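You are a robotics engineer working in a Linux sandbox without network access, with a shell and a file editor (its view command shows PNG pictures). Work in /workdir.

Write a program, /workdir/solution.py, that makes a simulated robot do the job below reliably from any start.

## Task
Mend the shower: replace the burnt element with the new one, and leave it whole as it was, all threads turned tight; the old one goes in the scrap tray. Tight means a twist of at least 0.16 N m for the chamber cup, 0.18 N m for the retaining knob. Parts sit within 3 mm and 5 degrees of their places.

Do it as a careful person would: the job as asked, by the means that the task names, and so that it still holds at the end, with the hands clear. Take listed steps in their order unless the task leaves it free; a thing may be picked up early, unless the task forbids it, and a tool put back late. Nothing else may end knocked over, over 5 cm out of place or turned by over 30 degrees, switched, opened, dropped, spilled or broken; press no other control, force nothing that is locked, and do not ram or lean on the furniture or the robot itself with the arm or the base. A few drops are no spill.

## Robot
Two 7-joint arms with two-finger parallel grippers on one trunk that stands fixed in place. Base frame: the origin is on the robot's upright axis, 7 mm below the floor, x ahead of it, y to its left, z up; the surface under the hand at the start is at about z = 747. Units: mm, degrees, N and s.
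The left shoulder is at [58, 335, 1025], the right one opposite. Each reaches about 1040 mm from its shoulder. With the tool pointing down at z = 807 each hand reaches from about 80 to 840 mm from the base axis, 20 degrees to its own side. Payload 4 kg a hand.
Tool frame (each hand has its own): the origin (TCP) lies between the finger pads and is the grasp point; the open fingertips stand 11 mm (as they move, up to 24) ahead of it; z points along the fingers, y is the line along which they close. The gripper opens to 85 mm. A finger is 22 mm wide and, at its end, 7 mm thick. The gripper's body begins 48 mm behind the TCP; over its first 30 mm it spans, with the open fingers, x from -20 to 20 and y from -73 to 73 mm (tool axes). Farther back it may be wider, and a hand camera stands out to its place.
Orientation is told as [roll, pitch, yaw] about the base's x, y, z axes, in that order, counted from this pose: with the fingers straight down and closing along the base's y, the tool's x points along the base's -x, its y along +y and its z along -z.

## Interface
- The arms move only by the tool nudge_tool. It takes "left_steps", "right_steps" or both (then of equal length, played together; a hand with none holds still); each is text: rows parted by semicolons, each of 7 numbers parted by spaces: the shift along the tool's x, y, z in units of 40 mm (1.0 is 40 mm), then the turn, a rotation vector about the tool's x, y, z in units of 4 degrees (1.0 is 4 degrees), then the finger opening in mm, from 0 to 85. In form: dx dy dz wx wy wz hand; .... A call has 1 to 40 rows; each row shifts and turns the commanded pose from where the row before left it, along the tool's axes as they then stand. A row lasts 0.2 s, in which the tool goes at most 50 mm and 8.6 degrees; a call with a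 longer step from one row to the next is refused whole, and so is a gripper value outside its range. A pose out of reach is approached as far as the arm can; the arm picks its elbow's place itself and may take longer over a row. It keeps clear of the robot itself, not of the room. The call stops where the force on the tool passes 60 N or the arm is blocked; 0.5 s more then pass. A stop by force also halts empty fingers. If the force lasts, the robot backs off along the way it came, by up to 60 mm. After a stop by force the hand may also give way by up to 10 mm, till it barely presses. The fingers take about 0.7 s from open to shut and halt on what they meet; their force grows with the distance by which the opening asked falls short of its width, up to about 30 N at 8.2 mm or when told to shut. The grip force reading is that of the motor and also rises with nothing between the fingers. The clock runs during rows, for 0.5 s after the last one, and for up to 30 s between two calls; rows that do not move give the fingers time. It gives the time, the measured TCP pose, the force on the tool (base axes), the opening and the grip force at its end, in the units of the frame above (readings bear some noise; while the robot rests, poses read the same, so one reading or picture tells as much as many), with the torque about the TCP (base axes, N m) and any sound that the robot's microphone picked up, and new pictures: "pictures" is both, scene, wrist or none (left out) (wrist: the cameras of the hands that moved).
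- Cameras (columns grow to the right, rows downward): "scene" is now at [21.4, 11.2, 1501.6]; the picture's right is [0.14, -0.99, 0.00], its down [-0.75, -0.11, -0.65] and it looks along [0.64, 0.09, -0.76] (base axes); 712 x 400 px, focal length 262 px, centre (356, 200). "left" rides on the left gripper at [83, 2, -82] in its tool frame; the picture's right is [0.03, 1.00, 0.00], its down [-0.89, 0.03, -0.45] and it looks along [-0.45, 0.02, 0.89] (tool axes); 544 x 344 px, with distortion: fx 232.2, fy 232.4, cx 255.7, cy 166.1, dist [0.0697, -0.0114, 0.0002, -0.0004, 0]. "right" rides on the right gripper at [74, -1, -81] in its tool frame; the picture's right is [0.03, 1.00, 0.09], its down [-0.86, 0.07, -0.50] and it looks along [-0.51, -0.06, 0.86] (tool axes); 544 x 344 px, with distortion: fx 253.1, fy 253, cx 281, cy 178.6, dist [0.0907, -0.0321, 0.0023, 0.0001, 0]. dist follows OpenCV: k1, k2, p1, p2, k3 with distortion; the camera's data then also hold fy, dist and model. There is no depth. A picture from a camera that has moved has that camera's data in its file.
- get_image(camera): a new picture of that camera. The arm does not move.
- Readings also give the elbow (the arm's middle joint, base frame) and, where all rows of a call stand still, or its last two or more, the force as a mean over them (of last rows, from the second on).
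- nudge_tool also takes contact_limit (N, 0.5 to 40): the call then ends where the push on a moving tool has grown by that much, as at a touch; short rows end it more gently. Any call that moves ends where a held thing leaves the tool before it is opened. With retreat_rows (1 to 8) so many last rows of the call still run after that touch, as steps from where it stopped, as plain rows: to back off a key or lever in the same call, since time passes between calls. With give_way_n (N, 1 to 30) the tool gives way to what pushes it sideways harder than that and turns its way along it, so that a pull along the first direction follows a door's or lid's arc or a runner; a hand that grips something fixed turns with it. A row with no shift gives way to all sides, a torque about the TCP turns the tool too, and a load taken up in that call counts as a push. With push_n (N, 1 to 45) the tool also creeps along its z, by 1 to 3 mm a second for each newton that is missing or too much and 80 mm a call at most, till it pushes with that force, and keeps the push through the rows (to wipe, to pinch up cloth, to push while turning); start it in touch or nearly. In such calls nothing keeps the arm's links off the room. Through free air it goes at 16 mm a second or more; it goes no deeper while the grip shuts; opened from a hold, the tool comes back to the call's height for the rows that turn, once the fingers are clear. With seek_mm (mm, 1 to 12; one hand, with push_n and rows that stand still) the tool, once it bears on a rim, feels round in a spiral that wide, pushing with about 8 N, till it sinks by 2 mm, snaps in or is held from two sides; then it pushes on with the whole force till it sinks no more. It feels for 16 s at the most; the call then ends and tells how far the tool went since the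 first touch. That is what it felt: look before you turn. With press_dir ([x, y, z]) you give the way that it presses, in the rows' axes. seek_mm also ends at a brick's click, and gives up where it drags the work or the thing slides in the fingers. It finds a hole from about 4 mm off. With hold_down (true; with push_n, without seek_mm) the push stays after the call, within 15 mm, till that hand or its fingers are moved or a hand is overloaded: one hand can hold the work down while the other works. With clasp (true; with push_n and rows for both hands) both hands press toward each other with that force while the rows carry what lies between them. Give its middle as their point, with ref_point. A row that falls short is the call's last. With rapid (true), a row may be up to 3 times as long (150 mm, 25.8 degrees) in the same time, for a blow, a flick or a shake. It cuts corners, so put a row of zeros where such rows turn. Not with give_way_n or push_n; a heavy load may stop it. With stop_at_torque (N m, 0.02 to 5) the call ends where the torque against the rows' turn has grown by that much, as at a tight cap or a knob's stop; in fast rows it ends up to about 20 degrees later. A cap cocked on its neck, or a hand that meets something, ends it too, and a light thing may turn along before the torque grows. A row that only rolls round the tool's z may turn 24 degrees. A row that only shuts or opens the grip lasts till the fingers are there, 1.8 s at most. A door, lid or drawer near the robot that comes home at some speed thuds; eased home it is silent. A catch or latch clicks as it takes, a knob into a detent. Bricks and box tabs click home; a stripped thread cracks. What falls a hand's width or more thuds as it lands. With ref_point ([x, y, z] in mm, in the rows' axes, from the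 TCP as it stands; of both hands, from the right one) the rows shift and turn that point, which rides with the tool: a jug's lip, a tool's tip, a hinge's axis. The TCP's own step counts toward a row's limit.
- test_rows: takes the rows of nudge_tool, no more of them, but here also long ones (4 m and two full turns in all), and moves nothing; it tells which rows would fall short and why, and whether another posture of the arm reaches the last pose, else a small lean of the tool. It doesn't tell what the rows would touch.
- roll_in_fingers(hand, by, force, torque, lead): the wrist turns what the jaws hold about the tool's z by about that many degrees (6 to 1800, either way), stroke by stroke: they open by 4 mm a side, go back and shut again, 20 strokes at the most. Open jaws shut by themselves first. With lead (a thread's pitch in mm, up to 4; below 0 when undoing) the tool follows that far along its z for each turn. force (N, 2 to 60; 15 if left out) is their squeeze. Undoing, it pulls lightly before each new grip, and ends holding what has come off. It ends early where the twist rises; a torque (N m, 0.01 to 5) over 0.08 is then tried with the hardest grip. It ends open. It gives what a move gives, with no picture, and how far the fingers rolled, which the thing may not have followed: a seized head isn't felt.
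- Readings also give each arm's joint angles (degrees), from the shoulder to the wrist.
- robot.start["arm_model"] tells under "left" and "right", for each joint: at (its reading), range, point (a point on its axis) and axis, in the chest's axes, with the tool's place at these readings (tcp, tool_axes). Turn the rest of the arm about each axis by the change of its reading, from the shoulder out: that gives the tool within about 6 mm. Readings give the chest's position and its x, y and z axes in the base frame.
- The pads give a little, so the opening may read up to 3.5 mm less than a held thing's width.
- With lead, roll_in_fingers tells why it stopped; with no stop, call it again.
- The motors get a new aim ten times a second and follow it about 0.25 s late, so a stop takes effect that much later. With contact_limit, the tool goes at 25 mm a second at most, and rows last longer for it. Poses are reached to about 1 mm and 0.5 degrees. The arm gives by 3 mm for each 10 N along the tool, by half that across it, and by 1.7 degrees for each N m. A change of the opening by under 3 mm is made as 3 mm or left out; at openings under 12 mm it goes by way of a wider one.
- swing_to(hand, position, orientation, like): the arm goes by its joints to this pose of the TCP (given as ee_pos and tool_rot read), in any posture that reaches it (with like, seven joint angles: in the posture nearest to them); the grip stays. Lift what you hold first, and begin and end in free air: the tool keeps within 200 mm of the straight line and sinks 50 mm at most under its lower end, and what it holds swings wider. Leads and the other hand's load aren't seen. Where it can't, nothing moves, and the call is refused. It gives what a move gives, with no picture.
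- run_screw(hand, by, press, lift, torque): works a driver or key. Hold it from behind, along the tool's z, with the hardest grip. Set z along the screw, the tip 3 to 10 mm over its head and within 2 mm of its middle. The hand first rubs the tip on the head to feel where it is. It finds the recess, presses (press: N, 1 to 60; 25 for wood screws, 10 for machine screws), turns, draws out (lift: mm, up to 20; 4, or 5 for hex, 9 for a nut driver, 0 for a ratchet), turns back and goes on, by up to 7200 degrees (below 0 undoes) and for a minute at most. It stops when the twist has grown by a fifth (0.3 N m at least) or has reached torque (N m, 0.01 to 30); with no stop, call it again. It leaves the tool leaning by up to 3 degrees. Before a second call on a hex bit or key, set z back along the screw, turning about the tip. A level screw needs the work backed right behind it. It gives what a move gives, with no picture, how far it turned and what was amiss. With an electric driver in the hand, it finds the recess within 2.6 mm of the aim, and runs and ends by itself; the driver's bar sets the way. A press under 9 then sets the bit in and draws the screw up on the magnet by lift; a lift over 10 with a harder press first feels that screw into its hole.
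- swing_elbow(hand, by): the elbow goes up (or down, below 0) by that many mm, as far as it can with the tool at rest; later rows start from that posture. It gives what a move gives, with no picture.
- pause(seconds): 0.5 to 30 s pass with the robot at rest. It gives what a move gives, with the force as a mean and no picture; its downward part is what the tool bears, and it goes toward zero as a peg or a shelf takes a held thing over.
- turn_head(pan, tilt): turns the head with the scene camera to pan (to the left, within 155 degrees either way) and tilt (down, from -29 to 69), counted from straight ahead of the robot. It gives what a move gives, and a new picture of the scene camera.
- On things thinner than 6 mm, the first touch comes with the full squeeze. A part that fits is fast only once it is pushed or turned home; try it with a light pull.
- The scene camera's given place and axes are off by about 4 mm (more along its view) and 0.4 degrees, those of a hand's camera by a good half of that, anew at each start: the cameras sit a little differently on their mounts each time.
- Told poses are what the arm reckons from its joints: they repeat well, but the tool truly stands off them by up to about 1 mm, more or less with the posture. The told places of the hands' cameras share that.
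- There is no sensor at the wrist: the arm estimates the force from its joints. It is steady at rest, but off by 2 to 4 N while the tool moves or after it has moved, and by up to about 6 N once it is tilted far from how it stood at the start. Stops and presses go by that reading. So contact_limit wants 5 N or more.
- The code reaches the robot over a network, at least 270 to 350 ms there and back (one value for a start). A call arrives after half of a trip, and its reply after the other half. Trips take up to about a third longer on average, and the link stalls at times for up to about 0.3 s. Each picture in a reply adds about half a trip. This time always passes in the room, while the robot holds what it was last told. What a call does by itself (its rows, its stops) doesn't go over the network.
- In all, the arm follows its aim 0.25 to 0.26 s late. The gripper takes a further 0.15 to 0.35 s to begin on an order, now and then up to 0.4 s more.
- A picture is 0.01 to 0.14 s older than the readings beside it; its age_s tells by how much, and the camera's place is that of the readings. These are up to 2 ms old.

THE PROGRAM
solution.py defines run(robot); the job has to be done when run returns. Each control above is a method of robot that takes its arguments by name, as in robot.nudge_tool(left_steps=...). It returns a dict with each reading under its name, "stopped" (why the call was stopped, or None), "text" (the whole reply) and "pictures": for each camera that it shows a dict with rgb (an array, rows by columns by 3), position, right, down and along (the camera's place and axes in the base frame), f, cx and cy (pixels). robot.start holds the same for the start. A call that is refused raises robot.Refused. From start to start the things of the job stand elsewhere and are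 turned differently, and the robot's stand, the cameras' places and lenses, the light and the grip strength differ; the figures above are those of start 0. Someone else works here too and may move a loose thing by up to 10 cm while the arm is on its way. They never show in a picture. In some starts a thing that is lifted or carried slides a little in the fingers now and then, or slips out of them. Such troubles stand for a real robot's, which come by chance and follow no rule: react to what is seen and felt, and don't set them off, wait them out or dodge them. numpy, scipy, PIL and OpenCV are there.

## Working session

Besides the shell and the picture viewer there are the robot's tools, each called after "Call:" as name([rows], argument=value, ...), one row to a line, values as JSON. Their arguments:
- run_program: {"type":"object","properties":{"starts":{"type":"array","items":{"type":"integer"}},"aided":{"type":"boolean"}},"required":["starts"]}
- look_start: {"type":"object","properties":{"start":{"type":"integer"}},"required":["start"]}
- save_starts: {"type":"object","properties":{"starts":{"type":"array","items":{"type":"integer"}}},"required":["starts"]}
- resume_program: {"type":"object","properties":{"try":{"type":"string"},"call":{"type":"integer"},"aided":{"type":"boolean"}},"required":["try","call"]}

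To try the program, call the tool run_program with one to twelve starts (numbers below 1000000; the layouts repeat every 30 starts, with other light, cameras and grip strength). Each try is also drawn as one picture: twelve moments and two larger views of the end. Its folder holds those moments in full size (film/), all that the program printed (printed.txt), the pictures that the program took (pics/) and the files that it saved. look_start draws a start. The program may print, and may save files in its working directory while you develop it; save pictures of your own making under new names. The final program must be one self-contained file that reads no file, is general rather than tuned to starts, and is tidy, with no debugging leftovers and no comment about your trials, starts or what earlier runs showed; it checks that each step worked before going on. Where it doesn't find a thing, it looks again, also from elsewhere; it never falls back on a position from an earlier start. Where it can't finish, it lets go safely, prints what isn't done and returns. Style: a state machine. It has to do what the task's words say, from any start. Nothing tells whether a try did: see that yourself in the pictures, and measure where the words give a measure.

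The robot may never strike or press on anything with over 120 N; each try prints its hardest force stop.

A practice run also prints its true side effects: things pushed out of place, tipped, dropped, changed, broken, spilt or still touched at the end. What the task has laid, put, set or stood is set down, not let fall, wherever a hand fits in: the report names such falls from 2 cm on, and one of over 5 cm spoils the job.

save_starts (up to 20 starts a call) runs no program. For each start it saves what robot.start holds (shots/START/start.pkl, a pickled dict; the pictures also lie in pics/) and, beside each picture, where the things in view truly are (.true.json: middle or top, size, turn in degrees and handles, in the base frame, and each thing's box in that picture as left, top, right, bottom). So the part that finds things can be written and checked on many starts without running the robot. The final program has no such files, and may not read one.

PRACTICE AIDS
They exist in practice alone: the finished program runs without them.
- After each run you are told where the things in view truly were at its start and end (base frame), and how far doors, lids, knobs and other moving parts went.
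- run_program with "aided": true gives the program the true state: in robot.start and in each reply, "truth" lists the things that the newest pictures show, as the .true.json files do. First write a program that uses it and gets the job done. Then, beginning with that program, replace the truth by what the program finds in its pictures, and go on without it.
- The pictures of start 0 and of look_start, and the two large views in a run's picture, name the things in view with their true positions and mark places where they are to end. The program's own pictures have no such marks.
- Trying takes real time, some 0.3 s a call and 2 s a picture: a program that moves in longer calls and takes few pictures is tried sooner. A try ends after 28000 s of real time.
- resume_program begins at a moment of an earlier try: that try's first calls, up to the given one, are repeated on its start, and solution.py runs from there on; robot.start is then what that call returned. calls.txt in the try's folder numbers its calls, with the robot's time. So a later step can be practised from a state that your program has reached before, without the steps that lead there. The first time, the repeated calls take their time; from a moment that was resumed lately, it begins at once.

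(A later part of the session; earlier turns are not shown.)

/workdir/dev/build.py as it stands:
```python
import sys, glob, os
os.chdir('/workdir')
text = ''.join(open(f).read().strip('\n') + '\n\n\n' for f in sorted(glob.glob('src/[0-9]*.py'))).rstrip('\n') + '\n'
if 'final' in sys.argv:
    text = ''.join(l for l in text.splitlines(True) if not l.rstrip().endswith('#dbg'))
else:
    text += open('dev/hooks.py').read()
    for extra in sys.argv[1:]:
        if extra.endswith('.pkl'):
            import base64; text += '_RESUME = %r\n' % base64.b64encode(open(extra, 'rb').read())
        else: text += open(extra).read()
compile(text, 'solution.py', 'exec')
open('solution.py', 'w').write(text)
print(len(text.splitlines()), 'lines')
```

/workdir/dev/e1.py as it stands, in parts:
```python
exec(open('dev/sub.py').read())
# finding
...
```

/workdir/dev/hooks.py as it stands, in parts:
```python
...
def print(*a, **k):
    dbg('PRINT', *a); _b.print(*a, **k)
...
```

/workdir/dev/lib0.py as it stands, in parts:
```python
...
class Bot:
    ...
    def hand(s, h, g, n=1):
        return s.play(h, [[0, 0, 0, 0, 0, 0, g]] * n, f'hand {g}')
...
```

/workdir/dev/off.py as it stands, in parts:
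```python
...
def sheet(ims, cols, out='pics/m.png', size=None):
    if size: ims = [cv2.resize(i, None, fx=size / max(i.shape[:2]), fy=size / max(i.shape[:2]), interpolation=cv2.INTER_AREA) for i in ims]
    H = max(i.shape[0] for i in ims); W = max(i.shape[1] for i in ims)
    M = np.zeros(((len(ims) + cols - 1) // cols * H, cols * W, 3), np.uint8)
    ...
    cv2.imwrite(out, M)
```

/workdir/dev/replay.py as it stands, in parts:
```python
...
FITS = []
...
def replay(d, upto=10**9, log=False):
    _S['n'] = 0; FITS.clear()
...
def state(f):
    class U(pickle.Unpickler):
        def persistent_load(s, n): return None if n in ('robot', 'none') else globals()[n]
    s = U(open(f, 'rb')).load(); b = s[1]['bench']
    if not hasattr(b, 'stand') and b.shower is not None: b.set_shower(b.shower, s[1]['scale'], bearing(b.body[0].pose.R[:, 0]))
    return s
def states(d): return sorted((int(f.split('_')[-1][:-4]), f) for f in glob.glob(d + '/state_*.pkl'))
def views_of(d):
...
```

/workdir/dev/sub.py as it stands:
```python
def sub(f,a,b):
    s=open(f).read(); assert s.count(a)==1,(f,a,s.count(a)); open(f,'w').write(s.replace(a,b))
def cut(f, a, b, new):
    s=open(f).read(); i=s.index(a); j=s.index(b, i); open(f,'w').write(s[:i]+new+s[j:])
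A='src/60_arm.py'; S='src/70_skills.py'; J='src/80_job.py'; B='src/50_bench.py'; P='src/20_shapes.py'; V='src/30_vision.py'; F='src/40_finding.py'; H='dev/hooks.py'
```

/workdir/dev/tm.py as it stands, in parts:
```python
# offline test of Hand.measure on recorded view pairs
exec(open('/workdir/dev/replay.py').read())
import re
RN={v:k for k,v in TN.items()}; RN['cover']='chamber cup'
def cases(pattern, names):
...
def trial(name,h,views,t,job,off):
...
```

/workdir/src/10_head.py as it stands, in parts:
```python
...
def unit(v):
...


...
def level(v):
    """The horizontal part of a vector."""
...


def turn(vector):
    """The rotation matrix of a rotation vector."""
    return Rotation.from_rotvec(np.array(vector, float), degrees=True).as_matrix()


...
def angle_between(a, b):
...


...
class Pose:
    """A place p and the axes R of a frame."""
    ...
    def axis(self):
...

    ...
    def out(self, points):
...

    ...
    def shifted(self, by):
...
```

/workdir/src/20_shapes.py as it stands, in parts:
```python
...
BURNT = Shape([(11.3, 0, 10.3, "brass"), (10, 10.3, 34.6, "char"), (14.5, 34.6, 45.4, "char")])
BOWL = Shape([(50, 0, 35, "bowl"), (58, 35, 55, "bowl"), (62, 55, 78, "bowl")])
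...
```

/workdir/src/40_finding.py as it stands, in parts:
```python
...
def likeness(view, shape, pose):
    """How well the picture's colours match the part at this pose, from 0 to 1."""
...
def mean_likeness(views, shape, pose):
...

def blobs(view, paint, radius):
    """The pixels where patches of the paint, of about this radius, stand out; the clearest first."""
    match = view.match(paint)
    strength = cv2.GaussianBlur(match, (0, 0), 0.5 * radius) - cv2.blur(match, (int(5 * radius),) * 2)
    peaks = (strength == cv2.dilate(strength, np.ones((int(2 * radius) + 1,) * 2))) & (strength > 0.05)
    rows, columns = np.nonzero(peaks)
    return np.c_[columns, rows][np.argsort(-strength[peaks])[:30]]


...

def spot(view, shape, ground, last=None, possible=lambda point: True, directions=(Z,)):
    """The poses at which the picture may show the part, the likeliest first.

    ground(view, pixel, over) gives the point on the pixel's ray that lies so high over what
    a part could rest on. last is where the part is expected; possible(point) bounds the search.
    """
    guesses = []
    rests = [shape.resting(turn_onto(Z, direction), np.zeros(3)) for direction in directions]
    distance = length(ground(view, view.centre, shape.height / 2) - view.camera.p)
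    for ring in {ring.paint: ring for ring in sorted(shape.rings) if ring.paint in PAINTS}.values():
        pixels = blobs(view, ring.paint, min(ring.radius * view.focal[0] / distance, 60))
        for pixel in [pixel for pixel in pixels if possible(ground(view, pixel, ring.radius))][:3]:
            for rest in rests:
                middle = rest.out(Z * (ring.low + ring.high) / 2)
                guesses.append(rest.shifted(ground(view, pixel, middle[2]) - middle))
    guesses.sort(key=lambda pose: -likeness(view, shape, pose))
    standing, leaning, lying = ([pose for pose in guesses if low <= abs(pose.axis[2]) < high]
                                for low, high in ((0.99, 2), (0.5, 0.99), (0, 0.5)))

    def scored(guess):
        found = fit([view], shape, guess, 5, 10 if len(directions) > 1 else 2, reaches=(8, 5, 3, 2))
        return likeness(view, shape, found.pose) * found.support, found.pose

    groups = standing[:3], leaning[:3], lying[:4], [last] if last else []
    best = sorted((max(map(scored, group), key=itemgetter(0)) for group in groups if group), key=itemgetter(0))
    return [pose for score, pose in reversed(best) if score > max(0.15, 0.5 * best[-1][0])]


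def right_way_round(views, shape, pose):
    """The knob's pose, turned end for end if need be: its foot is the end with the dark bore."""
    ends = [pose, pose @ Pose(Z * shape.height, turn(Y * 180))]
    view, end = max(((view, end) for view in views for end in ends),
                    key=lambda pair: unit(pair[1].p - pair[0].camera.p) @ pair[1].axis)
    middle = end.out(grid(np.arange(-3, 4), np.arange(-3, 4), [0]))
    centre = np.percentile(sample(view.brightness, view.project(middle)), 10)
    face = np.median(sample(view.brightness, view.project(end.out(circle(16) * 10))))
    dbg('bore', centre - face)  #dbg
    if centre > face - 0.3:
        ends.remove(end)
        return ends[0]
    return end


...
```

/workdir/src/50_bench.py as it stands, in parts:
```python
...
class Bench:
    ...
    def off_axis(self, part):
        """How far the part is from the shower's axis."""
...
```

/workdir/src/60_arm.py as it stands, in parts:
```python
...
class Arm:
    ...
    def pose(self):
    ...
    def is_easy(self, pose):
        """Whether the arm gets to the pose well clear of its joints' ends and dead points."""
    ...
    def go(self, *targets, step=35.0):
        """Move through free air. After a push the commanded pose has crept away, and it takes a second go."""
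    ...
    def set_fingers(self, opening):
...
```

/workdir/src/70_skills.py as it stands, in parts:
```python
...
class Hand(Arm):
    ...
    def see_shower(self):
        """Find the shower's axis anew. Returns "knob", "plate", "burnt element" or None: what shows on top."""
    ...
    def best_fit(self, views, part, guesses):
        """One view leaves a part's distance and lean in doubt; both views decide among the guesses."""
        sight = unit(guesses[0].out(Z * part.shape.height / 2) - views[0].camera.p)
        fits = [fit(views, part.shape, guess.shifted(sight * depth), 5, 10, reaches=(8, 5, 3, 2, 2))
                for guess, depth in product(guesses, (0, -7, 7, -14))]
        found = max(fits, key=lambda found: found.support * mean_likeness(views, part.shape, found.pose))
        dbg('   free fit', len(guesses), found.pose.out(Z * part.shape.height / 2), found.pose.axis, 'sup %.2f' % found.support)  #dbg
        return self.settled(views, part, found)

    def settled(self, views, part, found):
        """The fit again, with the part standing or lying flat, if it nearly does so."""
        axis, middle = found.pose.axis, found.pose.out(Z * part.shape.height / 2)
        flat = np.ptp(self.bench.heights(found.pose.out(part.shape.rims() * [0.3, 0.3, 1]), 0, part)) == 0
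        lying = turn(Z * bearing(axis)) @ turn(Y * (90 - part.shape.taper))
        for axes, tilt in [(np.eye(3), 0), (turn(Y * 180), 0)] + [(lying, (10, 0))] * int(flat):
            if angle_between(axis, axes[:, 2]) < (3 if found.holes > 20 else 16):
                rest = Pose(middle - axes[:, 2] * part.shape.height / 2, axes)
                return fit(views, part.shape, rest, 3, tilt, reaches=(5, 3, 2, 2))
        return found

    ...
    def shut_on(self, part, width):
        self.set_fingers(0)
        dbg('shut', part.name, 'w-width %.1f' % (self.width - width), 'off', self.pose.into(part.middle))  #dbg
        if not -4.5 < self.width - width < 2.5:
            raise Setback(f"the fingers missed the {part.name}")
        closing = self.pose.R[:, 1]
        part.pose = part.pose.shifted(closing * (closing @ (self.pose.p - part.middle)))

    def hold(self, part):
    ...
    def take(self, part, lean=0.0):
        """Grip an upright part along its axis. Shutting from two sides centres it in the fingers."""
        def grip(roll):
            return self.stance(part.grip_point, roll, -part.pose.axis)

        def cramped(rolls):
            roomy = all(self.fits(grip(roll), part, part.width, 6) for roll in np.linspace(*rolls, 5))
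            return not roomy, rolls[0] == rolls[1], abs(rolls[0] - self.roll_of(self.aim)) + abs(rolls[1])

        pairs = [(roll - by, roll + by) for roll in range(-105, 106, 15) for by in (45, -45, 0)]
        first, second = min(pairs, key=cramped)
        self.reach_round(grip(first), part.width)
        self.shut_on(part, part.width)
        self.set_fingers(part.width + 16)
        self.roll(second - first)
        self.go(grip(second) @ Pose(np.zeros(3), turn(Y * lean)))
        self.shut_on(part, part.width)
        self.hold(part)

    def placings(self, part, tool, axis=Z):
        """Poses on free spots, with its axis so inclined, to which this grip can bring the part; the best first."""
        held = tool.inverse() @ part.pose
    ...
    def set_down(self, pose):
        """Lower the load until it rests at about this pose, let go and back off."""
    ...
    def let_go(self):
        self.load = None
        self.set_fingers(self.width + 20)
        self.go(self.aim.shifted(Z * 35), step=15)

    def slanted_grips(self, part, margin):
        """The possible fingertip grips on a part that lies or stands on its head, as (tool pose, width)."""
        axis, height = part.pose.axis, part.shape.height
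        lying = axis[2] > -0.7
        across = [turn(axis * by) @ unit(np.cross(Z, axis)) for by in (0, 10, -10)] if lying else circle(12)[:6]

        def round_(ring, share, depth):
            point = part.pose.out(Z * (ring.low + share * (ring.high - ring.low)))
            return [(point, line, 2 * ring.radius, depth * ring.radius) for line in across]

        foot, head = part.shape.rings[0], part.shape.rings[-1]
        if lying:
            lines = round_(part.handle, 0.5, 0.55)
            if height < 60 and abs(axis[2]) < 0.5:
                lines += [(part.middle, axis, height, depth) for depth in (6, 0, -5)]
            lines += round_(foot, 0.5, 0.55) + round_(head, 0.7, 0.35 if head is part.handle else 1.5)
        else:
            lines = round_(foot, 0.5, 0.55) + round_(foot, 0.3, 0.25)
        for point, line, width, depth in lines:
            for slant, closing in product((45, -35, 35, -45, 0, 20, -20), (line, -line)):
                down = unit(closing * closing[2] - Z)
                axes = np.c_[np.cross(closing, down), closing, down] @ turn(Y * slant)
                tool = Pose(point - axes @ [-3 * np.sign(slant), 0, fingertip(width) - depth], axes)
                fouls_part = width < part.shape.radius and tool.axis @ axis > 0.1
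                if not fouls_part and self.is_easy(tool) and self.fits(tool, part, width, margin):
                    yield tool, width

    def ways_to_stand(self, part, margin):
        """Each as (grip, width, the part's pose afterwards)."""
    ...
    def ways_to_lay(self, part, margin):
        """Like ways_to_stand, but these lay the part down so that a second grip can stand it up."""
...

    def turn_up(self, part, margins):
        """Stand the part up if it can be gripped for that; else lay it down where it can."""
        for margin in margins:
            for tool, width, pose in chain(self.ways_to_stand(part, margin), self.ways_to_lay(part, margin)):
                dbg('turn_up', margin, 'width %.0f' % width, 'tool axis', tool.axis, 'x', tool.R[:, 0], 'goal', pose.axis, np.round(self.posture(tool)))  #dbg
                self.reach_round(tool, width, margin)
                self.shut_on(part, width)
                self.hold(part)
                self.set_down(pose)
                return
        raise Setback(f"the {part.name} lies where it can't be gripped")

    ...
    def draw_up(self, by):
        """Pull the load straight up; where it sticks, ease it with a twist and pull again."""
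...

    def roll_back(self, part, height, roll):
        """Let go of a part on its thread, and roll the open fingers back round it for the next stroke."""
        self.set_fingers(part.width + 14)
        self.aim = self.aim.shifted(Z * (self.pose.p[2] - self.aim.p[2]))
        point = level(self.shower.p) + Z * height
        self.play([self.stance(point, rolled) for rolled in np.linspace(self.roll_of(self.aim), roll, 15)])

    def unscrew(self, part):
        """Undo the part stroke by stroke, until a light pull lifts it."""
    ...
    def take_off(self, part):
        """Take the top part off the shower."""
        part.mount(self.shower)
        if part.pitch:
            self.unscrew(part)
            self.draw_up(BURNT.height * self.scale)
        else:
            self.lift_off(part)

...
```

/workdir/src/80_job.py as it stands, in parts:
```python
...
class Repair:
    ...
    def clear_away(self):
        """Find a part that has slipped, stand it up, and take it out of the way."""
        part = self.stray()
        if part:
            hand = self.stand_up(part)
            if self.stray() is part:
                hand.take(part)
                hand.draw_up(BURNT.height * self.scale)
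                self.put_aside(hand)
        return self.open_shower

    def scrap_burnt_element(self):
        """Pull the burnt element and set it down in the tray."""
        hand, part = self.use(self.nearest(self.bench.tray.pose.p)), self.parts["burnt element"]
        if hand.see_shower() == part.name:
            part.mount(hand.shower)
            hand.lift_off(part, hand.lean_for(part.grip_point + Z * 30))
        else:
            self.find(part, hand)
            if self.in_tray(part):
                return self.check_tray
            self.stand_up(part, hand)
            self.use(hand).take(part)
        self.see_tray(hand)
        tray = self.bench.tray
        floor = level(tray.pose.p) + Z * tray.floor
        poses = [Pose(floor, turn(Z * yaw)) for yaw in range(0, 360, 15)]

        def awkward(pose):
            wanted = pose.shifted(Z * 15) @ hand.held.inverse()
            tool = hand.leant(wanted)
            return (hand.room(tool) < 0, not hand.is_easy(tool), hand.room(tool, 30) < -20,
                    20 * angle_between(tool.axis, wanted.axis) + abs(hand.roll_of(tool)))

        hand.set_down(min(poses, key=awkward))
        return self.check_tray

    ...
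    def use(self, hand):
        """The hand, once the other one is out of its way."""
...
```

```bash
cd /workdir && cat > dev/tm1.py <<'EOF'
import sys
args=sys.argv[1:]; __name__='x'
exec(open('/workdir/dev/tm.py').read())
ims=[]
for a in args:
    d0,n0=a.split(':')
    for d,n,name,h,views,t,job in cases('runs/'+d0, list(RN)):
        if n!=int(n0): continue
        keep=[]; clear=FITS.clear
        _f=fit
        def fit(v,s,p,*a,**k):
            r=_f(v,s,p,*a,**k); keep.append((v,s,p,r)); return r
        ok,f,err,tilt,al=trial(name,h,views,t,job,(12,-15)); fit=_f
        print(a,name,ok,t['tilt'])
        for v,s,p,r in keep:
            if r.support>0.4: print('  ',len(v) if len(v)==1 else 2,'from %.0f'%angle_between(p.axis,Z),(p.out(Z*s.height/2)-t['centre']).round(),'to %.0f'%angle_between(r.pose.axis,Z),(r.pose.out(Z*s.height/2)-t['centre']).round(),'sup %.2f like %.2f'%(r.support,mean_likeness(v,s,r.pose)))
        ims+= [np.uint8(v.rgb) for v in views]
        break
sheet(ims,2)
EOF
python3 dev/tm1.py 032_start140:376 023_start104:38 023_start118:378 2>&1 | cut -c1-120; grep -n "def sheet" -A8 dev/off.py
```

```text
032_start140:376 knob True 0
   1 from 0 [ 6.  2. -1.] to 22 [-0.  1. 12.] sup 0.59 like 0.59
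   1 from 22 [3. 2. 4.] to 23 [ 0.  0. 11.] sup 0.77 like 0.59
   1 from 22 [3. 2. 4.] to 27 [ 9.  3. -8.] sup 0.82 like 0.75
   1 from 22 [3. 2. 4.] to 27 [ 7.  3. -3.] sup 0.68 like 0.63
   1 from 90 [5. 2. 1.] to 80 [5. 0. 4.] sup 0.54 like 0.62
   1 from 90 [5. 2. 1.] to 88 [4. 3. 1.] sup 0.54 like 0.64
   1 from 90 [4. 2. 1.] to 95 [ 5. -0.  1.] sup 0.46 like 0.65
   1 from 90 [4. 2. 1.] to 85 [ 5. -0.  2.] sup 0.49 like 0.65
   2 from 27 [ 9.  3. -8.] to 31 [ 11.   4. -13.] sup 0.47 like 0.51
   2 from 27 [ 5.  3. -2.] to 32 [ 3.  2. -1.] sup 0.61 like 0.62
   2 from 27 [ 12.   4. -14.] to 30 [ 13.   5. -17.] sup 0.49 like 0.48
   2 from 27 [2. 2. 4.] to 25 [3. 2. 5.] sup 0.53 like 0.59
   2 from 88 [1. 2. 8.] to 90 [2. 3. 8.] sup 0.41 like 0.55
   2 from 22 [-0.  1. 12.] to 23 [1. 1. 9.] sup 0.49 like 0.55
   2 from 22 [-4. -0. 18.] to 19 [-3. -2. 23.] sup 0.43 like 0.44
   2 from 22 [3. 1. 6.] to 25 [3. 2. 5.] sup 0.53 like 0.58
   2 from 22 [-7. -1. 24.] to 19 [-3. -2. 23.] sup 0.43 like 0.44
023_start104:38 new element True 86
   1 from 0 [-1. -2.  7.] to 20 [ -9.   1. -14.] sup 0.68 like 0.38
   1 from 0 [-7. -2.  7.] to 8 [-16.   1.  -5.] sup 0.45 like 0.21
   1 from 22 [-0. -2.  9.] to 24 [-7.  0. -5.] sup 0.54 like 0.39
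   1 from 22 [ 1. -2.  9.] to 29 [ -8.   0. -13.] sup 0.63 like 0.41
   1 from 22 [ 1. -2.  9.] to 22 [-10.   0. -15.] sup 0.68 like 0.39
   1 from 90 [-3. -1. -1.] to 101 [-6.  0. -6.] sup 0.57 like 0.46
   1 from 90 [-5. -1. -1.] to 101 [-6.  0. -7.] sup 0.59 like 0.47
   1 from 90 [-5. -1. -1.] to 101 [-6.  0. -7.] sup 0.59 like 0.46
   1 from 90 [-3. -6. -1.] to 83 [-13.   0. -19.] sup 0.53 like 0.53
   2 from 83 [-13.   0. -19.] to 98 [-11.   1. -14.] sup 0.54 like 0.27
   2 from 83 [ -9.  -0. -12.] to 98 [-10.   1. -13.] sup 0.55 like 0.28
   2 from 83 [-16.   1. -25.] to 85 [-12.   3. -18.] sup 0.47 like 0.30
   2 from 83 [-6. -1. -6.] to 97 [-7.  1. -7.] sup 0.48 like 0.32
   2 from 22 [-10.   0. -15.] to 28 [-10.   0. -15.] sup 0.51 like 0.31
   2 from 22 [-7. -0. -9.] to 25 [ -7.   1. -11.] sup 0.50 like 0.31
   2 from 22 [-13.   1. -21.] to 24 [-12.   1. -18.] sup 0.51 like 0.30
   2 from 22 [-4. -1. -2.] to 27 [-3. -0. -6.] sup 0.54 like 0.30
   2 from 20 [ -9.   1. -14.] to 27 [ -8.   1. -13.] sup 0.60 like 0.32
   2 from 20 [-6.  0. -7.] to 23 [ -6.   1. -10.] sup 0.52 like 0.30
   2 from 20 [-12.   2. -20.] to 25 [-10.   2. -16.] sup 0.57 like 0.31
   2 from 20 [-3. -1. -1.] to 27 [-4. -0. -6.] sup 0.52 like 0.30
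023_start118:378 knob True 0
   1 from 22 [ 5. -2.  6.] to 30 [ 13.  -4. -10.] sup 0.75 like 0.67
   1 from 22 [ 5. -2.  6.] to 29 [10. -6. -8.] sup 0.74 like 0.68
   1 from 90 [ 7. -3.  3.] to 97 [ 9. -6. -7.] sup 0.43 like 0.66
   1 from 90 [ 7. -3.  3.] to 79 [10. -6. -9.] sup 0.43 like 0.66
   2 from 29 [10. -6. -8.] to 31 [ 11.  -7. -11.] sup 0.42 like 0.51
   2 from 29 [ 7. -5. -1.] to 27 [ 3. -3.  0.] sup 0.46 like 0.57
   2 from 29 [ 13.  -8. -14.] to 32 [ 12.  -7. -12.] sup 0.44 like 0.51
   2 from 29 [ 4. -3.  5.] to 28 [ 3. -3.  0.] sup 0.52 like 0.57
23:def sheet(ims, cols, out='pics/m.png', size=None):
24-    if size: ims = [cv2.resize(i, None, fx=size / max(i.shape[:2]), fy=size / max(i.shape[:2]), interpolation=cv2.INTER_AREA) for i in ims]
25-    H = max(i.shape[0] for i in ims); W = max(i.shape[1] for i in ims)
26-    M = np.zeros(((len(ims) + cols - 1) // cols * H, cols * W, 3), np.uint8)
27-    for i, im in enumerate(ims): M[i // cols * H:i // cols * H + im.shape[0], i % cols * W:i % cols * W + im.shape[1]] = im
28-    cv2.imwrite(out, M)
```

View /workdir/pics/m.png

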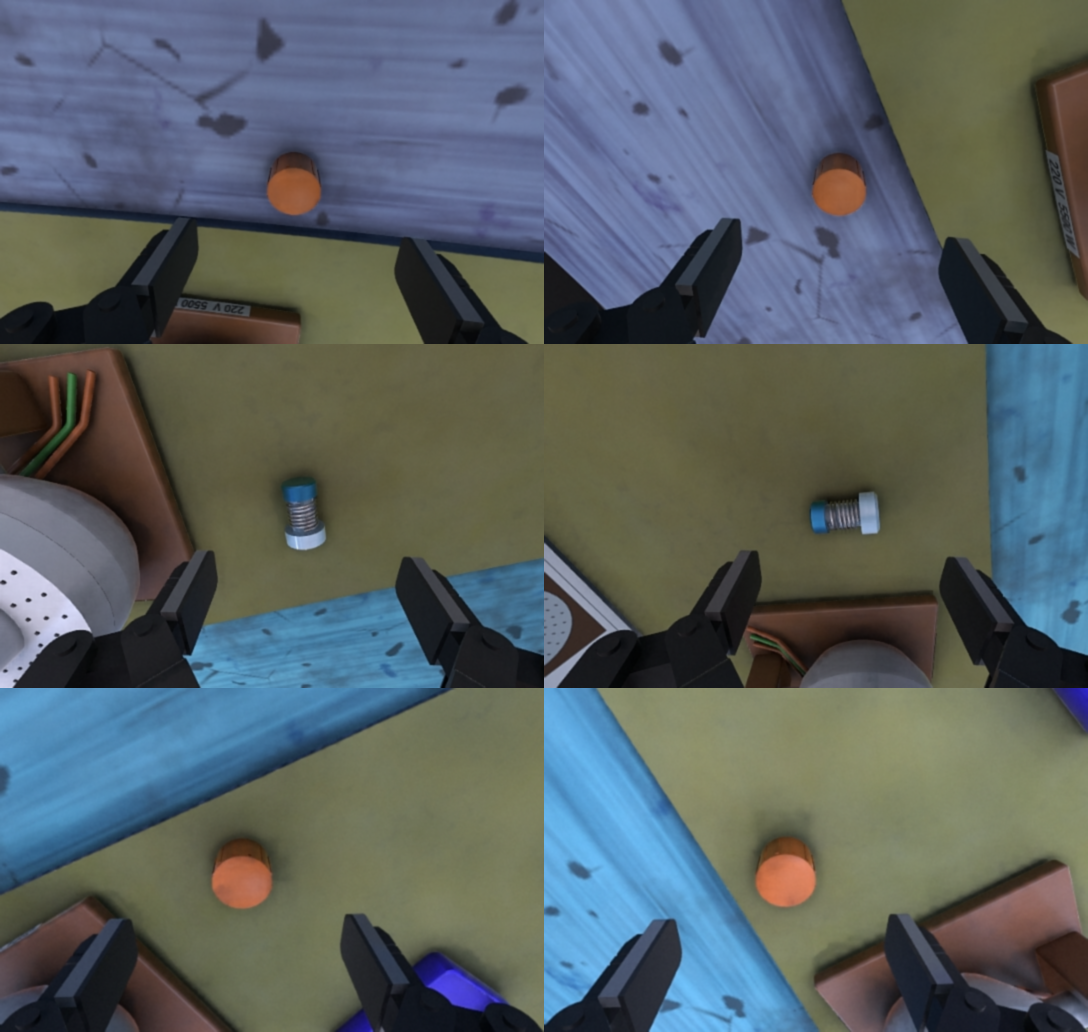

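```bash
cd /workdir && dev/l 023_start104 | grep "measure\|free fit" | head -6 | cut -c1-200;  dev/l 023_start118 | grep "measure" | cut -c1-200; dev/l 023_start111 | grep "measure" | cut -c1-200
```

```text
[38 97]    free fit [598.07 -83.26 768.34] [-0.98  0.18  0.07] sup 0.82
[38 97] measure new element [597.93 -83.19 768.24] [-0.98  0.17  0.09] sup 0.76 holes 0 [0.47, 0.57] T:[598.0, -82.0, 769.0] yaw -10.0 tilt 86 z [754.0, 784.0] size 27.0
[54 134]    free fit [554.95 -87.88 768.31] [ 0.38 -0.92  0.11] sup 0.88
[54 134] measure new element [554.95 -87.85 768.39] [ 0.38 -0.92  0.09] sup 0.87 holes 0 [0.55, 0.47] T:[555.0, -88.0, 769.0] yaw 31.0 tilt 86 z [749.0, 789.0] size 27.0
[70 175]    free fit [549.3 -90.5 776.3] [ 0.01 -0.    1.  ] sup 0.85
[70 175] measure new element [549.37 -90.55 776.36] [0. 0. 1.] sup 0.86 holes 0 [0.61, 0.61] T:[550.0, -90.0, 778.0] yaw 86.0 tilt 0 z [756.0, 799.0] size 27.0
[36 91] measure new element [ 649.81 -237.07  757.97] [0.09 0.99 0.09] sup 0.74 holes 0 [0.42, 0.39] T:[650.0, -237.0, 757.0] yaw -169.0 tilt 86 z [737.0, 777.0] size 30.0
[52 119] measure new element [ 615.64 -320.42  758.24] [0.1  0.99 0.09] sup 0.63 holes 0 [0.4, 0.47] T:[615.0, -321.0, 758.0] yaw -169.0 tilt 86 z [738.0, 778.0] size 30.0
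[62 139] measure new element [ 615.43 -320.52  758.19] [0.1  0.99 0.09] sup 0.62 holes 0 [0.35, 0.46] T:[615.0, -321.0, 758.0] yaw -169.0 tilt 86 z [738.0, 778.0] size 30.0
[78 168] measure new element [ 615.59 -319.62  757.69] [0.11 0.99 0.09] sup 0.60 holes 0 [0.35, 0.41] T:[615.0, -320.0, 757.0] yaw -170.0 tilt 86 z [737.0, 777.0] size 30.0
[94 197] measure new element [ 615.73 -320.03  757.2 ] [0.12 0.99 0.09] sup 0.67 holes 0 [0.38, 0.41] T:[615.0, -321.0, 757.0] yaw -170.0 tilt 86 z [737.0, 777.0] size 30.0
[110 235] measure new element [ 616.15 -317.    758.37] [ 0.15 -0.98  0.09] sup 0.73 holes 0 [0.45, 0.49] T:[616.0, -318.0, 757.0] yaw 25.0 tilt 86 z [737.0, 777.0] size 30.0
[126 276] measure new element [ 616.14 -319.04  767.17] [0. 0. 1.] sup 0.75 holes 0 [0.32, 0.54] T:[616.0, -320.0, 767.0] yaw -111.0 tilt 0 z [743.0, 791.0] size 30.0
[273 634] measure new element [ 616.44 -318.51  767.16] [0. 0. 1.] sup 0.73 holes 0 [0.53, 0.32] T:[616.0, -320.0, 767.0] yaw -111.0 tilt 0 z [743.0, 791.0] size 30.0
[304 700] measure cup [ 556.83 -398.22  784.7 ] [0. 0. 1.] sup 0.89 holes 0 [0.69, 0.68] T:[556.0, -398.0, 784.0] yaw 130.0 tilt 0 z [743.0, 825.0] size 52.0
[353 814] measure plate [399.66  99.5  752.92] [0. 0. 1.] sup 0.90 holes 57 [0.59, 0.73] T:[399.0, 98.0, 752.0] yaw -42.0 tilt 0 z [732.0, 773.0] size 128.0
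[378 869] measure knob [535.81  20.86 757.12] [0. 0. 1.] sup 0.94 holes 0 [0.58, 0.51] T:[535.0, 21.0, 758.0] yaw 172.0 tilt 0 z [743.0, 772.0] size 33.0
[36 94] measure new element [ 650.63 -279.07  766.22] [-0.43 -0.9   0.09] sup 0.75 holes 0 [0.6, 0.6] T:[650.0, -279.0, 765.0] yaw 64.0 tilt 86 z [748.0, 781.0] size 30.0
[52 137] measure new element [ 600.84 -213.85  774.84] [0. 0. 1.] sup 0.78 holes 0 [0.67, 0.64] T:[600.0, -213.0, 774.0] yaw 140.0 tilt 0 z [751.0, 798.0] size 30.0
[213 540] measure new element [ 600.85 -213.61  774.02] [0. 0. 1.] sup 0.80 holes 0 [0.68, 0.65] T:[600.0, -213.0, 774.0] yaw 140.0 tilt 0 z [751.0, 798.0] size 30.0
[244 605] measure cup [ 540.07 -292.74  791.25] [0. 0. 1.] sup 0.94 holes 0 [0.67, 0.74] T:[540.0, -292.0, 791.0] yaw 53.0 tilt 0 z [751.0, 832.0] size 51.0
[301 727] measure plate [400.   105.52 759.91] [0. 0. 1.] sup 0.90 holes 47 [0.78, 0.78] T:[399.0, 106.0, 760.0] yaw -67.0 tilt 0 z [739.0, 780.0] size 127.0
[326 783] measure knob [ 518.72 -173.42  762.88] [0. 0. 1.] sup 0.40 holes 0 [0.61, 0.06] T:[555.0, -228.0, 765.0] yaw 53.0 tilt 0 z [751.0, 779.0] size 33.0
[334 800] measure knob [ 555.24 -228.61  764.44] [0. 0. 1.] sup 0.86 holes 0 [0.6, 0.6] T:[555.0, -228.0, 765.0] yaw 53.0 tilt 0 z [751.0, 779.0] size 33.0
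```

```bash
cd /workdir && cat > /tmp/e.py <<'EOF'
exec(open('dev/sub.py').read())
sub(F, 'def blobs(', '''def aligned(views, shape, pose, ways):
    """The pose, shifted in the given ways until the colours match best."""
    for step in np.array([0.3, 0.3, 0.15, 0.15]) * shape.radius:
        shifts = [np.zeros(3), *(side * step * way for way in ways for side in (-1, 1))]
        pose = max(map(pose.shifted, shifts), key=lambda moved: mean_likeness(views, shape, moved))
    return pose


def blobs(''')
sub(F, '''        found = fit([view], shape, guess, 5, 10 if len(directions) > 1 else 2, reaches=(8, 5, 3, 2))
''', '''        start = aligned([view], shape, guess, (X, Y))
        found = fit([view], shape, start, 3, 2 if abs(guess.axis[2]) > 0.99 else 10, reaches=(8, 5, 3, 2))
''')
EOF
python3 /tmp/e.py && python3 dev/build.py && cat > dev/tma <<'EOF'
#!/bin/bash
export OMP_NUM_THREADS=1 OPENBLAS_NUM_THREADS=1
N=${3:-'cup,knob,plate,cover,new element,burnt element'}
(timeout 560 python3 dev/tm.py "runs/$1" "$N" 1 > /tmp/a.txt 2>&1 & timeout 560 python3 dev/tm.py "runs/$2" "$N" 1 > /tmp/b.txt 2>&1; wait); tail -n 30 /tmp/a.txt; tail -n 30 /tmp/b.txt
EOF
chmod +x dev/tma; dev/tma '032_*' '023_*'
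```

```text
1807 lines
032_start143 137 burnt element 1 sup 0.95 like 0.48 err [-0.6  1.2 -5.8] tilt 0/0
032_start149 171 cup 1 sup 0.46 like 0.45 err [0.2 1.  6.6] tilt 0/0
71 cases 1.3 s each {'new element': (36, array([0.7 , 0.74, 0.78])), 'cup': (10, array([0.46, 0.67, 0.88])), 'plate': (5, array([0.85, 0.86, 0.88])), 'knob': (9, array([0.65, 0.68, 0.82])), 'burnt element': (11, array([0.67, 0.68, 0.77]))}
023_start111 326 knob 0 sup 0.00 like 0.00 err [99. 99. 99.] tilt 0/0
76 cases 1.3 s each {'new element': (47, array([0.62, 0.7 , 0.8 ])), 'cup': (9, array([0.75, 0.79, 0.92])), 'plate': (10, array([0.77, 0.8 , 0.91])), 'knob': (9, array([0.8 , 0.82, 0.84]))}
```

```bash
cd /workdir && ls runs | cut -c1-3 | uniq -c | tr '\n' ' '; dev/tma '03[01]_*' '02[0124-9]_*'
```

```text
      1 003       1 004       1 006      12 007       3 008       1 009       1 010       1 011       1 012       1 013       1 014      10 015       1 016       1 017       2 018       4 019       1 020       8 021      12 022      12 023       1 024       1 025       1 026       1 027       1 028       1 029       1 030      10 031      10 032 030_start129 26 knob 0 sup 0.48 like 0.54 err [-1.2  2.6 -7.6] tilt 0/87
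030_start129 172 knob 1 sup 0.54 like 0.52 err [ 0.   1.1 -4. ] tilt 0/87
031_start132 178 knob 0 sup 0.41 like 0.59 err [-1.6 -5.9 -6. ] tilt 0/87
031_start132 203 knob 1 sup 0.65 like 0.62 err [ 2.5 -0.8  2.1] tilt 27/90
031_start133 192 cup 0 sup 0.40 like 0.51 err [  4.5 -11.8   5.7] tilt 0/24
031_start135 38 new element 1 sup 0.55 like 0.55 err [-2.7  3.3 -5.1] tilt 85/86
97 cases 1.3 s each {'knob': (23, array([0.41, 0.56, 0.8 ])), 'new element': (40, array([0.55, 0.72, 0.78])), 'cup': (14, array([0.4 , 0.68, 0.79])), 'plate': (8, array([0.86, 0.9 , 0.94])), 'burnt element': (12, array([0.62, 0.64, 0.68]))}
Traceback (most recent call last):
  File "/workdir/dev/tm.py", line 43, in <module>
    t0=time.time(); ok,f,err,tilt,al=trial(name,h,views,t,job,off); N+=1; T+=time.time()-t0
                                     ~~~~~^^^^^^^^^^^^^^^^^^^^^^^^
  File "/workdir/dev/tm.py", line 33, in trial
    try: ok=h.measure(part,guess)
            ~~~~~~~~~^^^^^^^^^^^^
  File "src/70_skills.py", line 130, in measure
    seen = self.bench.spot(views[0], part, guess, lambda place: length(level(place - aimed)) < 60)
  File "src/50_bench.py", line 98, in spot
    others = [other for other in self.parts.values() if other is not part and not other.lost
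                                                                                  ^^^^^^^^^^
AttributeError: 'Part' object has no attribute 'lost'
```

```bash
cd /workdir && sed -i 's/ims+= \[np.uint8(v.rgb) for v in views\]/ims+= [np.uint8(v.rgb)[...,::-1] for v in views]/' dev/tm1.py && python3 dev/tm1.py 030_start129:172 031_start132:203 031_start135:38 2>&1 | cut -c1-120
```

```text
030_start129:172 knob True 87
   1 from 0 [-1.  2. -1.] to 2 [-1.  1. -5.] sup 0.61 like 0.48
   1 from 22 [2. 1. 3.] to 11 [-0.  1. -3.] sup 0.59 like 0.50
   1 from 22 [-1. -2.  3.] to 14 [-1.  1. -3.] sup 0.64 like 0.50
   1 from 22 [2. 1. 3.] to 9 [-1.  2. -4.] sup 0.61 like 0.49
   1 from 90 [-5.  4.  0.] to 101 [-5.  4. -2.] sup 0.54 like 0.53
   1 from 90 [-5.  4.  0.] to 77 [-5.  3. -2.] sup 0.46 like 0.53
   1 from 90 [-2.  4.  0.] to 92 [-0.  3. -1.] sup 0.51 like 0.48
   1 from 90 [-2.  4.  0.] to 89 [ 0.  3. -1.] sup 0.52 like 0.47
   1 from 0 [ 7. -6.  0.] to 3 [ 3. -3.  2.] sup 0.51 like 0.45
   2 from 14 [-1.  1. -3.] to 12 [-1.  1. -4.] sup 0.53 like 0.51
   2 from 14 [ 1. -2.  3.] to 15 [ 1. -1.  2.] sup 0.49 like 0.51
   2 from 14 [ -4.   3. -10.] to 10 [-1.  0. -5.] sup 0.54 like 0.50
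   2 from 14 [ 4. -4.  9.] to 8 [ 2. -1.  1.] sup 0.51 like 0.51
   2 from 2 [-1.  1. -5.] to 4 [-0.  1. -4.] sup 0.59 like 0.52
   2 from 2 [ 1. -1.  1.] to 4 [-0.  1. -4.] sup 0.59 like 0.52
   2 from 2 [ -4.   3. -11.] to 4 [-0.  1. -4.] sup 0.59 like 0.52
   2 from 2 [ 4. -3.  7.] to 8 [ 2. -1.  1.] sup 0.51 like 0.51
   2 from 101 [-5.  4. -2.] to 94 [-0.  1. -2.] sup 0.53 like 0.51
   2 from 101 [-2.  1.  4.] to 93 [-0.  1. -2.] sup 0.53 like 0.51
   2 from 101 [ 0. -1. 10.] to 88 [1. 2. 0.] sup 0.48 like 0.52
   2 from 3 [ 3. -3.  2.] to 4 [-0.  1. -4.] sup 0.56 like 0.52
   2 from 3 [ 5. -5.  9.] to 8 [ 2. -1.  1.] sup 0.51 like 0.51
   2 from 3 [ 0. -1. -4.] to 4 [-0.  1. -4.] sup 0.56 like 0.52
   2 from 3 [ 8. -7. 15.] to 5 [ 2. -2.  2.] sup 0.48 like 0.50
   2 from 0 [-0.  1. -4.] to 0 [ 0.  1. -4.] sup 0.54 like 0.52
031_start132:203 knob True 90
   1 from 0 [-1. -2. -1.] to 7 [-2. -1. -5.] sup 0.66 like 0.66
   1 from 22 [ 2. -1.  4.] to 21 [5. 1. 6.] sup 0.63 like 0.62
   1 from 22 [2. 2. 4.] to 15 [-1.  2. -0.] sup 0.60 like 0.62
   1 from 22 [ 2. -1.  4.] to 33 [ 0. -2. -1.] sup 0.75 like 0.65
   1 from 90 [-2. -1.  1.] to 94 [1. 0. 2.] sup 0.51 like 0.67
   1 from 90 [-2. -1.  1.] to 86 [0. 0. 2.] sup 0.51 like 0.67
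   1 from 90 [-2. -1.  1.] to 93 [-3. -0. -1.] sup 0.53 like 0.69
   1 from 90 [-2.  1.  1.] to 85 [1. 0. 2.] sup 0.56 like 0.67
   2 from 33 [ 0. -2. -1.] to 36 [ 1. -1.  1.] sup 0.66 like 0.60
   2 from 33 [ 3. -0.  5.] to 27 [ 2. -1.  2.] sup 0.64 like 0.62
   2 from 33 [-3. -3. -7.] to 37 [ 0. -1.  0.] sup 0.67 like 0.59
   2 from 33 [ 6.  1. 12.] to 27 [ 2. -1.  2.] sup 0.65 like 0.62
   2 from 7 [-2. -1. -5.] to 10 [ 1. -1. -1.] sup 0.64 like 0.61
   2 from 7 [0. 0. 1.] to 9 [ 1. -1. -1.] sup 0.63 like 0.61
   2 from 7 [ -5.  -3. -12.] to 9 [-2. -1. -4.] sup 0.51 like 0.58
   2 from 7 [3. 2. 7.] to 22 [ 3. -1.  2.] sup 0.59 like 0.62
   2 from 85 [1. 0. 2.] to 76 [ 1. -1.  1.] sup 0.54 like 0.63
   2 from 85 [3. 2. 8.] to 78 [ 2. -0.  3.] sup 0.51 like 0.64
   2 from 85 [-2. -1. -4.] to 79 [ 1. -1.  0.] sup 0.49 like 0.63
   2 from 85 [ 6.  4. 14.] to 80 [ 5.  2. 10.] sup 0.45 like 0.59
031_start135:38 new element True 86
   1 from 0 [ 5.  5. 10.] to 3 [ 3. 10.  3.] sup 0.48 like 0.24
   1 from 22 [ 3. -2. 13.] to 26 [-0. -2.  3.] sup 0.53 like 0.38
   1 from 22 [ 3. -2. 13.] to 23 [-0.  3.  5.] sup 0.57 like 0.34
   1 from 22 [ 5. -2. 13.] to 33 [ 0. -2.  3.] sup 0.57 like 0.39
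   1 from 90 [-2. -1.  1.] to 82 [-3.  2. -5.] sup 0.72 like 0.64
   1 from 90 [-2. -1.  1.] to 81 [-3.  2. -6.] sup 0.72 like 0.64
   1 from 90 [-2. -2.  1.] to 82 [-3.  2. -5.] sup 0.72 like 0.64
   1 from 90 [ 0. -1.  1.] to 87 [-4.  3. -7.] sup 0.66 like 0.59
   2 from 82 [-3.  2. -5.] to 79 [-1.  2. -0.] sup 0.53 like 0.60
   2 from 82 [-1.  0.  1.] to 80 [-1.  1.  0.] sup 0.55 like 0.60
   2 from 82 [ -6.   4. -12.] to 81 [-3.  3. -6.] sup 0.61 like 0.57
   2 from 82 [ 2. -2.  7.] to 80 [-1.  2.  0.] sup 0.55 like 0.60
   2 from 85 [-3.  3. -6.] to 85 [-3.  3. -5.] sup 0.55 like 0.55
```

View /workdir/pics/m.png

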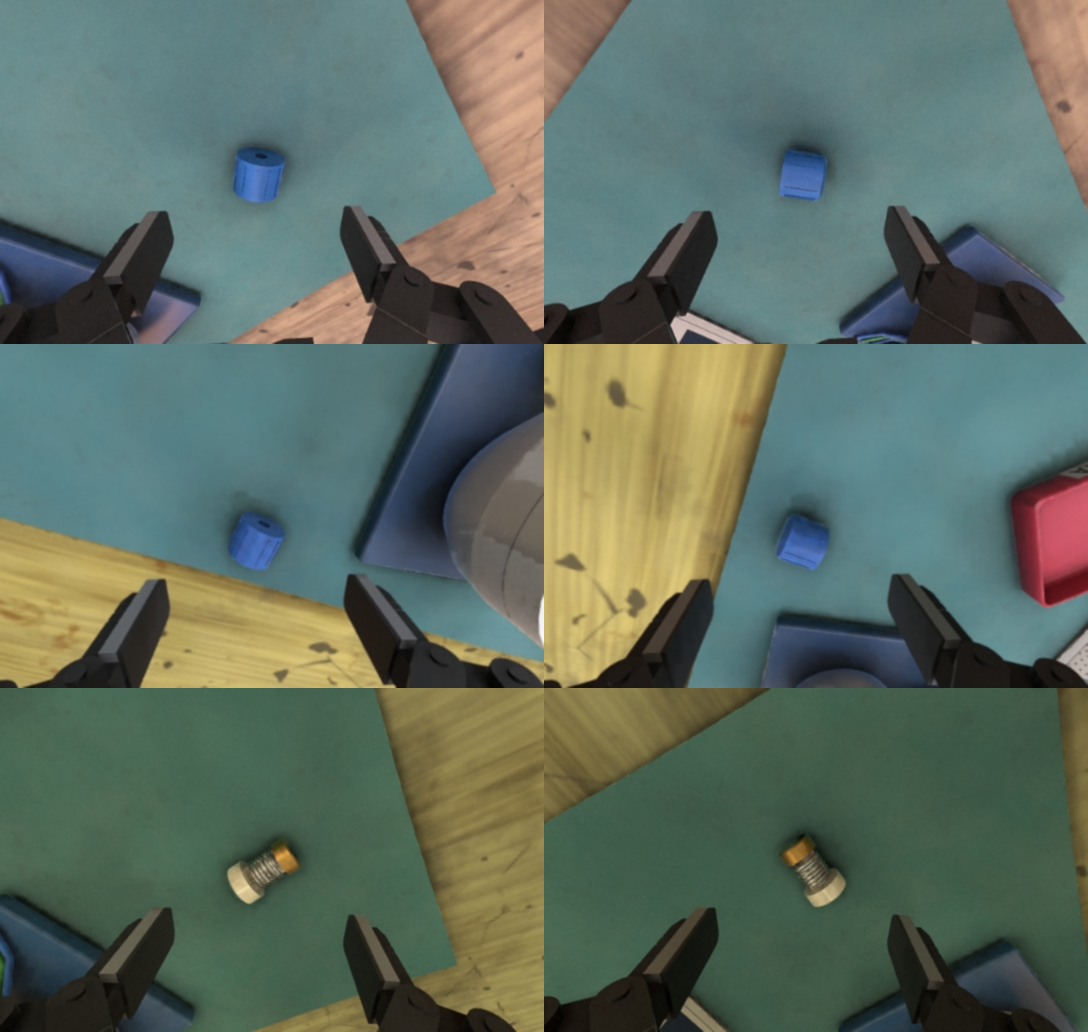

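```bash
cd /workdir && cat > /tmp/e.py <<'EOF'
exec(open('dev/sub.py').read())
cut(F, '    guesses.sort(key=lambda pose: -likeness', 'def right_way_round', '''    guesses.sort(key=lambda pose: -likeness(view, shape, pose))
    scored = []
    for guess in guesses[1:3] + distinct(guesses)[:16] + ([last] if last else []):
        start = aligned([view], shape, guess, (X, Y))
        found = fit([view], shape, start, 3, 2 if abs(guess.axis[2]) > 0.99 else 10, reaches=(8, 5, 3, 2))
        scored.append((likeness(view, shape, found.pose) * found.support, found.pose))
    scored.sort(key=itemgetter(0), reverse=True)
    return distinct([pose for score, pose in scored if score > max(0.15, 0.6 * scored[0][0])])[:5]


''')
sub(F, 'def spot(view, shape, ground', '''def distinct(poses):
    """The poses, without those whose axis runs much like that of an earlier one."""
    kept = []
    for pose in poses:
        if all(abs(pose.axis @ other.axis) < 0.95 for other in kept):
            kept.append(pose)
    return kept


def spot(view, shape, ground''')
cut(S, '        sight = unit(guesses[0]', '    def settled(', '''        starts = [aligned(views, part.shape, guess, (X, Y, unit(guess.p - views[0].camera.p))) for guess in guesses]
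        starts += [guesses[0].shifted(unit(guesses[0].p - views[0].camera.p) * depth) for depth in (0, -7, 7, -14)]
        fits = [self.settled(views, part, fit(views, part.shape, start, 5, 10, reaches=(8, 5, 3, 2, 2)))
                for start in starts]
        return max(fits, key=lambda found: found.support * mean_likeness(views, part.shape, found.pose))

''')
sub('dev/replay.py', "    return s\ndef states", "    for p in b.parts.values(): p.__dict__.setdefault('lost', False)\n    return s\ndef states")
EOF
python3 /tmp/e.py && python3 dev/build.py && dev/tma '03[01]_*' '0[23][23]_start1*'
```

```text
1811 lines
97 cases 1.5 s each {'knob': (23, array([0.67, 0.7 , 0.81])), 'new element': (40, array([0.64, 0.74, 0.79])), 'cup': (14, array([0.66, 0.73, 0.8 ])), 'plate': (8, array([0.87, 0.9 , 0.94])), 'burnt element': (12, array([0.62, 0.65, 0.68]))}
023_start111 326 knob 0 sup 0.00 like 0.00 err [99. 99. 99.] tilt 0/0
023_start115 239 cup 1 sup 0.74 like 0.55 err [ 0.7 -2.1 -1.2] tilt 26/0
032_start141 243 burnt element 1 sup 0.57 like 0.49 err [-0.2 -0.2  1.2] tilt 95/107
032_start143 137 burnt element 1 sup 0.96 like 0.48 err [-0.6  1.2 -5.8] tilt 0/0
032_start149 171 cup 0 sup 0.47 like 0.44 err [-2.  -0.2 10.6] tilt 35/0
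224 cases 1.5 s each {'new element': (115, array([0.64, 0.74, 0.8 ])), 'burnt element': (46, array([0.57, 0.68, 0.79])), 'cup': (22, array([0.47, 0.74, 0.91])), 'plate': (18, array([0.78, 0.83, 0.91])), 'knob': (22, array([0.65, 0.78, 0.85]))}
```

```bash
cd /workdir && cat > /tmp/e.py <<'EOF'
exec(open('dev/sub.py').read())
cut(S, '        starts = [aligned(views', '    def settled(', '''        def merit(found):
            leaning = 0.2 < abs(found.pose.axis[2]) < 0.99
            return found.support * mean_likeness(views, part.shape, found.pose) * (0.8 if leaning else 1.0)

        sight = unit(guesses[0].p - views[0].camera.p)
        starts = [aligned(views, part.shape, guess, (X, Y, sight)) for guess in guesses]
        starts += [guesses[0].shifted(sight * depth) for depth in (0, -7, 7, -14)]
        fits = [fit(views, part.shape, start, 5, 10, reaches=(8, 5, 3, 2, 2)) for start in starts]
        return max((self.settled(views, part, found) for found in fits), key=merit)

''')
# rim grip for the toppled cover
sub(S, "part.pose.shifted(closing * (closing @ (self.pose.p - part.middle)))", "part.pose.shifted(closing * (closing @ (self.pose.p - self.aim.p)))")
sub(S, '''        self.set_fingers(self.width + 20)
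        self.go(self.aim.shifted(Z * 35), step=15)
''', '''        self.set_fingers(self.width + 20)
        self.go(self.aim.shifted(uphill(self.aim.R[:, 1]) * 35), step=15)
''')
sub(S, "                down = unit(closing * closing[2] - Z)\n", "                down = -uphill(closing)\n")
sub('src/10_head.py', 'def turn(vector):', '''def uphill(normal):
    """The steepest way up in the plane with this normal."""
    return unit(Z - normal * normal[2])


def turn(vector):''')
sub(S, '''    def turn_up(self, part, margins):
        """Stand the part up if it can be gripped for that; else lay it down where it can."""
        for margin in margins:
            for tool, width, pose in chain(self.ways_to_stand(part, margin), self.ways_to_lay(part, margin)):
''', '''    def ways_to_tip(self, part, margin):
        """Like ways_to_stand, but by a wide rim: the part is left leaning so little that it settles on its foot."""
        rim, axis = max(part.shape.rings), part.pose.axis
        width, leaning = rim.high - rim.low, unit(unit(level(axis)) * 0.7 + Z)
        for by, closing in product((0, 20, -20), (axis, -axis)) if part.shape.sieve and axis[2] < 0.7 else ():
            inward = turn(axis * by) @ -uphill(axis)
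            point = part.pose.out(Z * (rim.low + width / 2)) - inward * rim.radius
            tool = Pose(point, np.c_[np.cross(closing, inward), closing, inward])
            if self.is_easy(tool) and self.fits(tool, part, width, margin):
                yield from ((tool, width, pose) for pose in self.placings(part, tool, leaning))

    def turn_up(self, part, margins):
        """Stand the part up if it can be gripped for that; else lay it down where it can."""
        for margin, ways in product(margins, (self.ways_to_stand, self.ways_to_tip, self.ways_to_lay)):
            for tool, width, pose in ways(part, margin):
''')
sub(S, '''                self.hold(part)
                self.set_down(pose)
''', '''                self.hold(part)
                self.draw_out()
                self.set_down(pose)
''')
sub(S, '''    def roll_back(self''', '''    def draw_out(self):
        """Draw a load that is on the shower clear of whatever it may be sitting in or over."""
        if self.bench.off_axis(self.load) < BOWL.radius:
            self.draw_up(BURNT.height * self.scale)

    def roll_back(self''')
sub(S, '''            self.unscrew(part)
            self.draw_up(BURNT.height * self.scale)''', '''            self.unscrew(part)
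            self.draw_out()''')
sub(J, "                hand.draw_up(BURNT.height * self.scale)\n", "                hand.draw_out()\n")
sub(J, "        if hand.see_shower() == part.name:\n", "        if hand.see_shower() == part.name and part.mounted:\n")
sub(J, "            self.use(hand).take(part)\n", "            self.use(hand).take(part)\n            hand.draw_out()\n")
EOF
python3 /tmp/e.py && python3 dev/build.py runs/032_start146/state_101.pkl && dev/tma '03[012]_*' '02[0-9]_*' cup,knob; grep -n "^ *10[0-9]" runs/032_start146/calls.txt | cut -c1-100
```

```text
1839 lines
032_start149 171 cup 0 sup 0.47 like 0.44 err [-2.5 -0.4 10.2] tilt 34/0
56 cases 1.3 s each {'knob': (32, array([0.65, 0.7 , 0.82])), 'cup': (24, array([0.47, 0.7 , 0.82]))}
023_start111 326 knob 0 sup 0.00 like 0.00 err [99. 99. 99.] tilt 0/0
029_start129 6 knob 0 sup 0.00 like 0.00 err [99. 99. 99.] tilt 0/87
029_start129 23 knob 0 sup 0.00 like 0.00 err [99. 99. 99.] tilt 0/87
029_start129 40 knob 0 sup 0.00 like 0.00 err [99. 99. 99.] tilt 0/87
029_start129 133 knob 0 sup 0.29 like 0.25 err [-29.2  11.8  -3.3] tilt 0/180
029_start129 150 knob 0 sup 0.00 like 0.00 err [99. 99. 99.] tilt 0/180
41 cases 1.2 s each {'cup': (12, array([0.77, 0.81, 0.94])), 'knob': (24, array([0.29, 0.82, 0.86]))}
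100:100 272.7 s nudge_tool
101:101 275.6 s swing_to
102:102 279.5 s nudge_tool
103:103 281.4 s nudge_tool
104:104 281.7 s get_image
105:105 284.4 s nudge_tool
106:106 284.8 s get_image
107:107 289.0 s nudge_tool
108:108 292.1 s nudge_tool
109:109 292.5 s get_image
```

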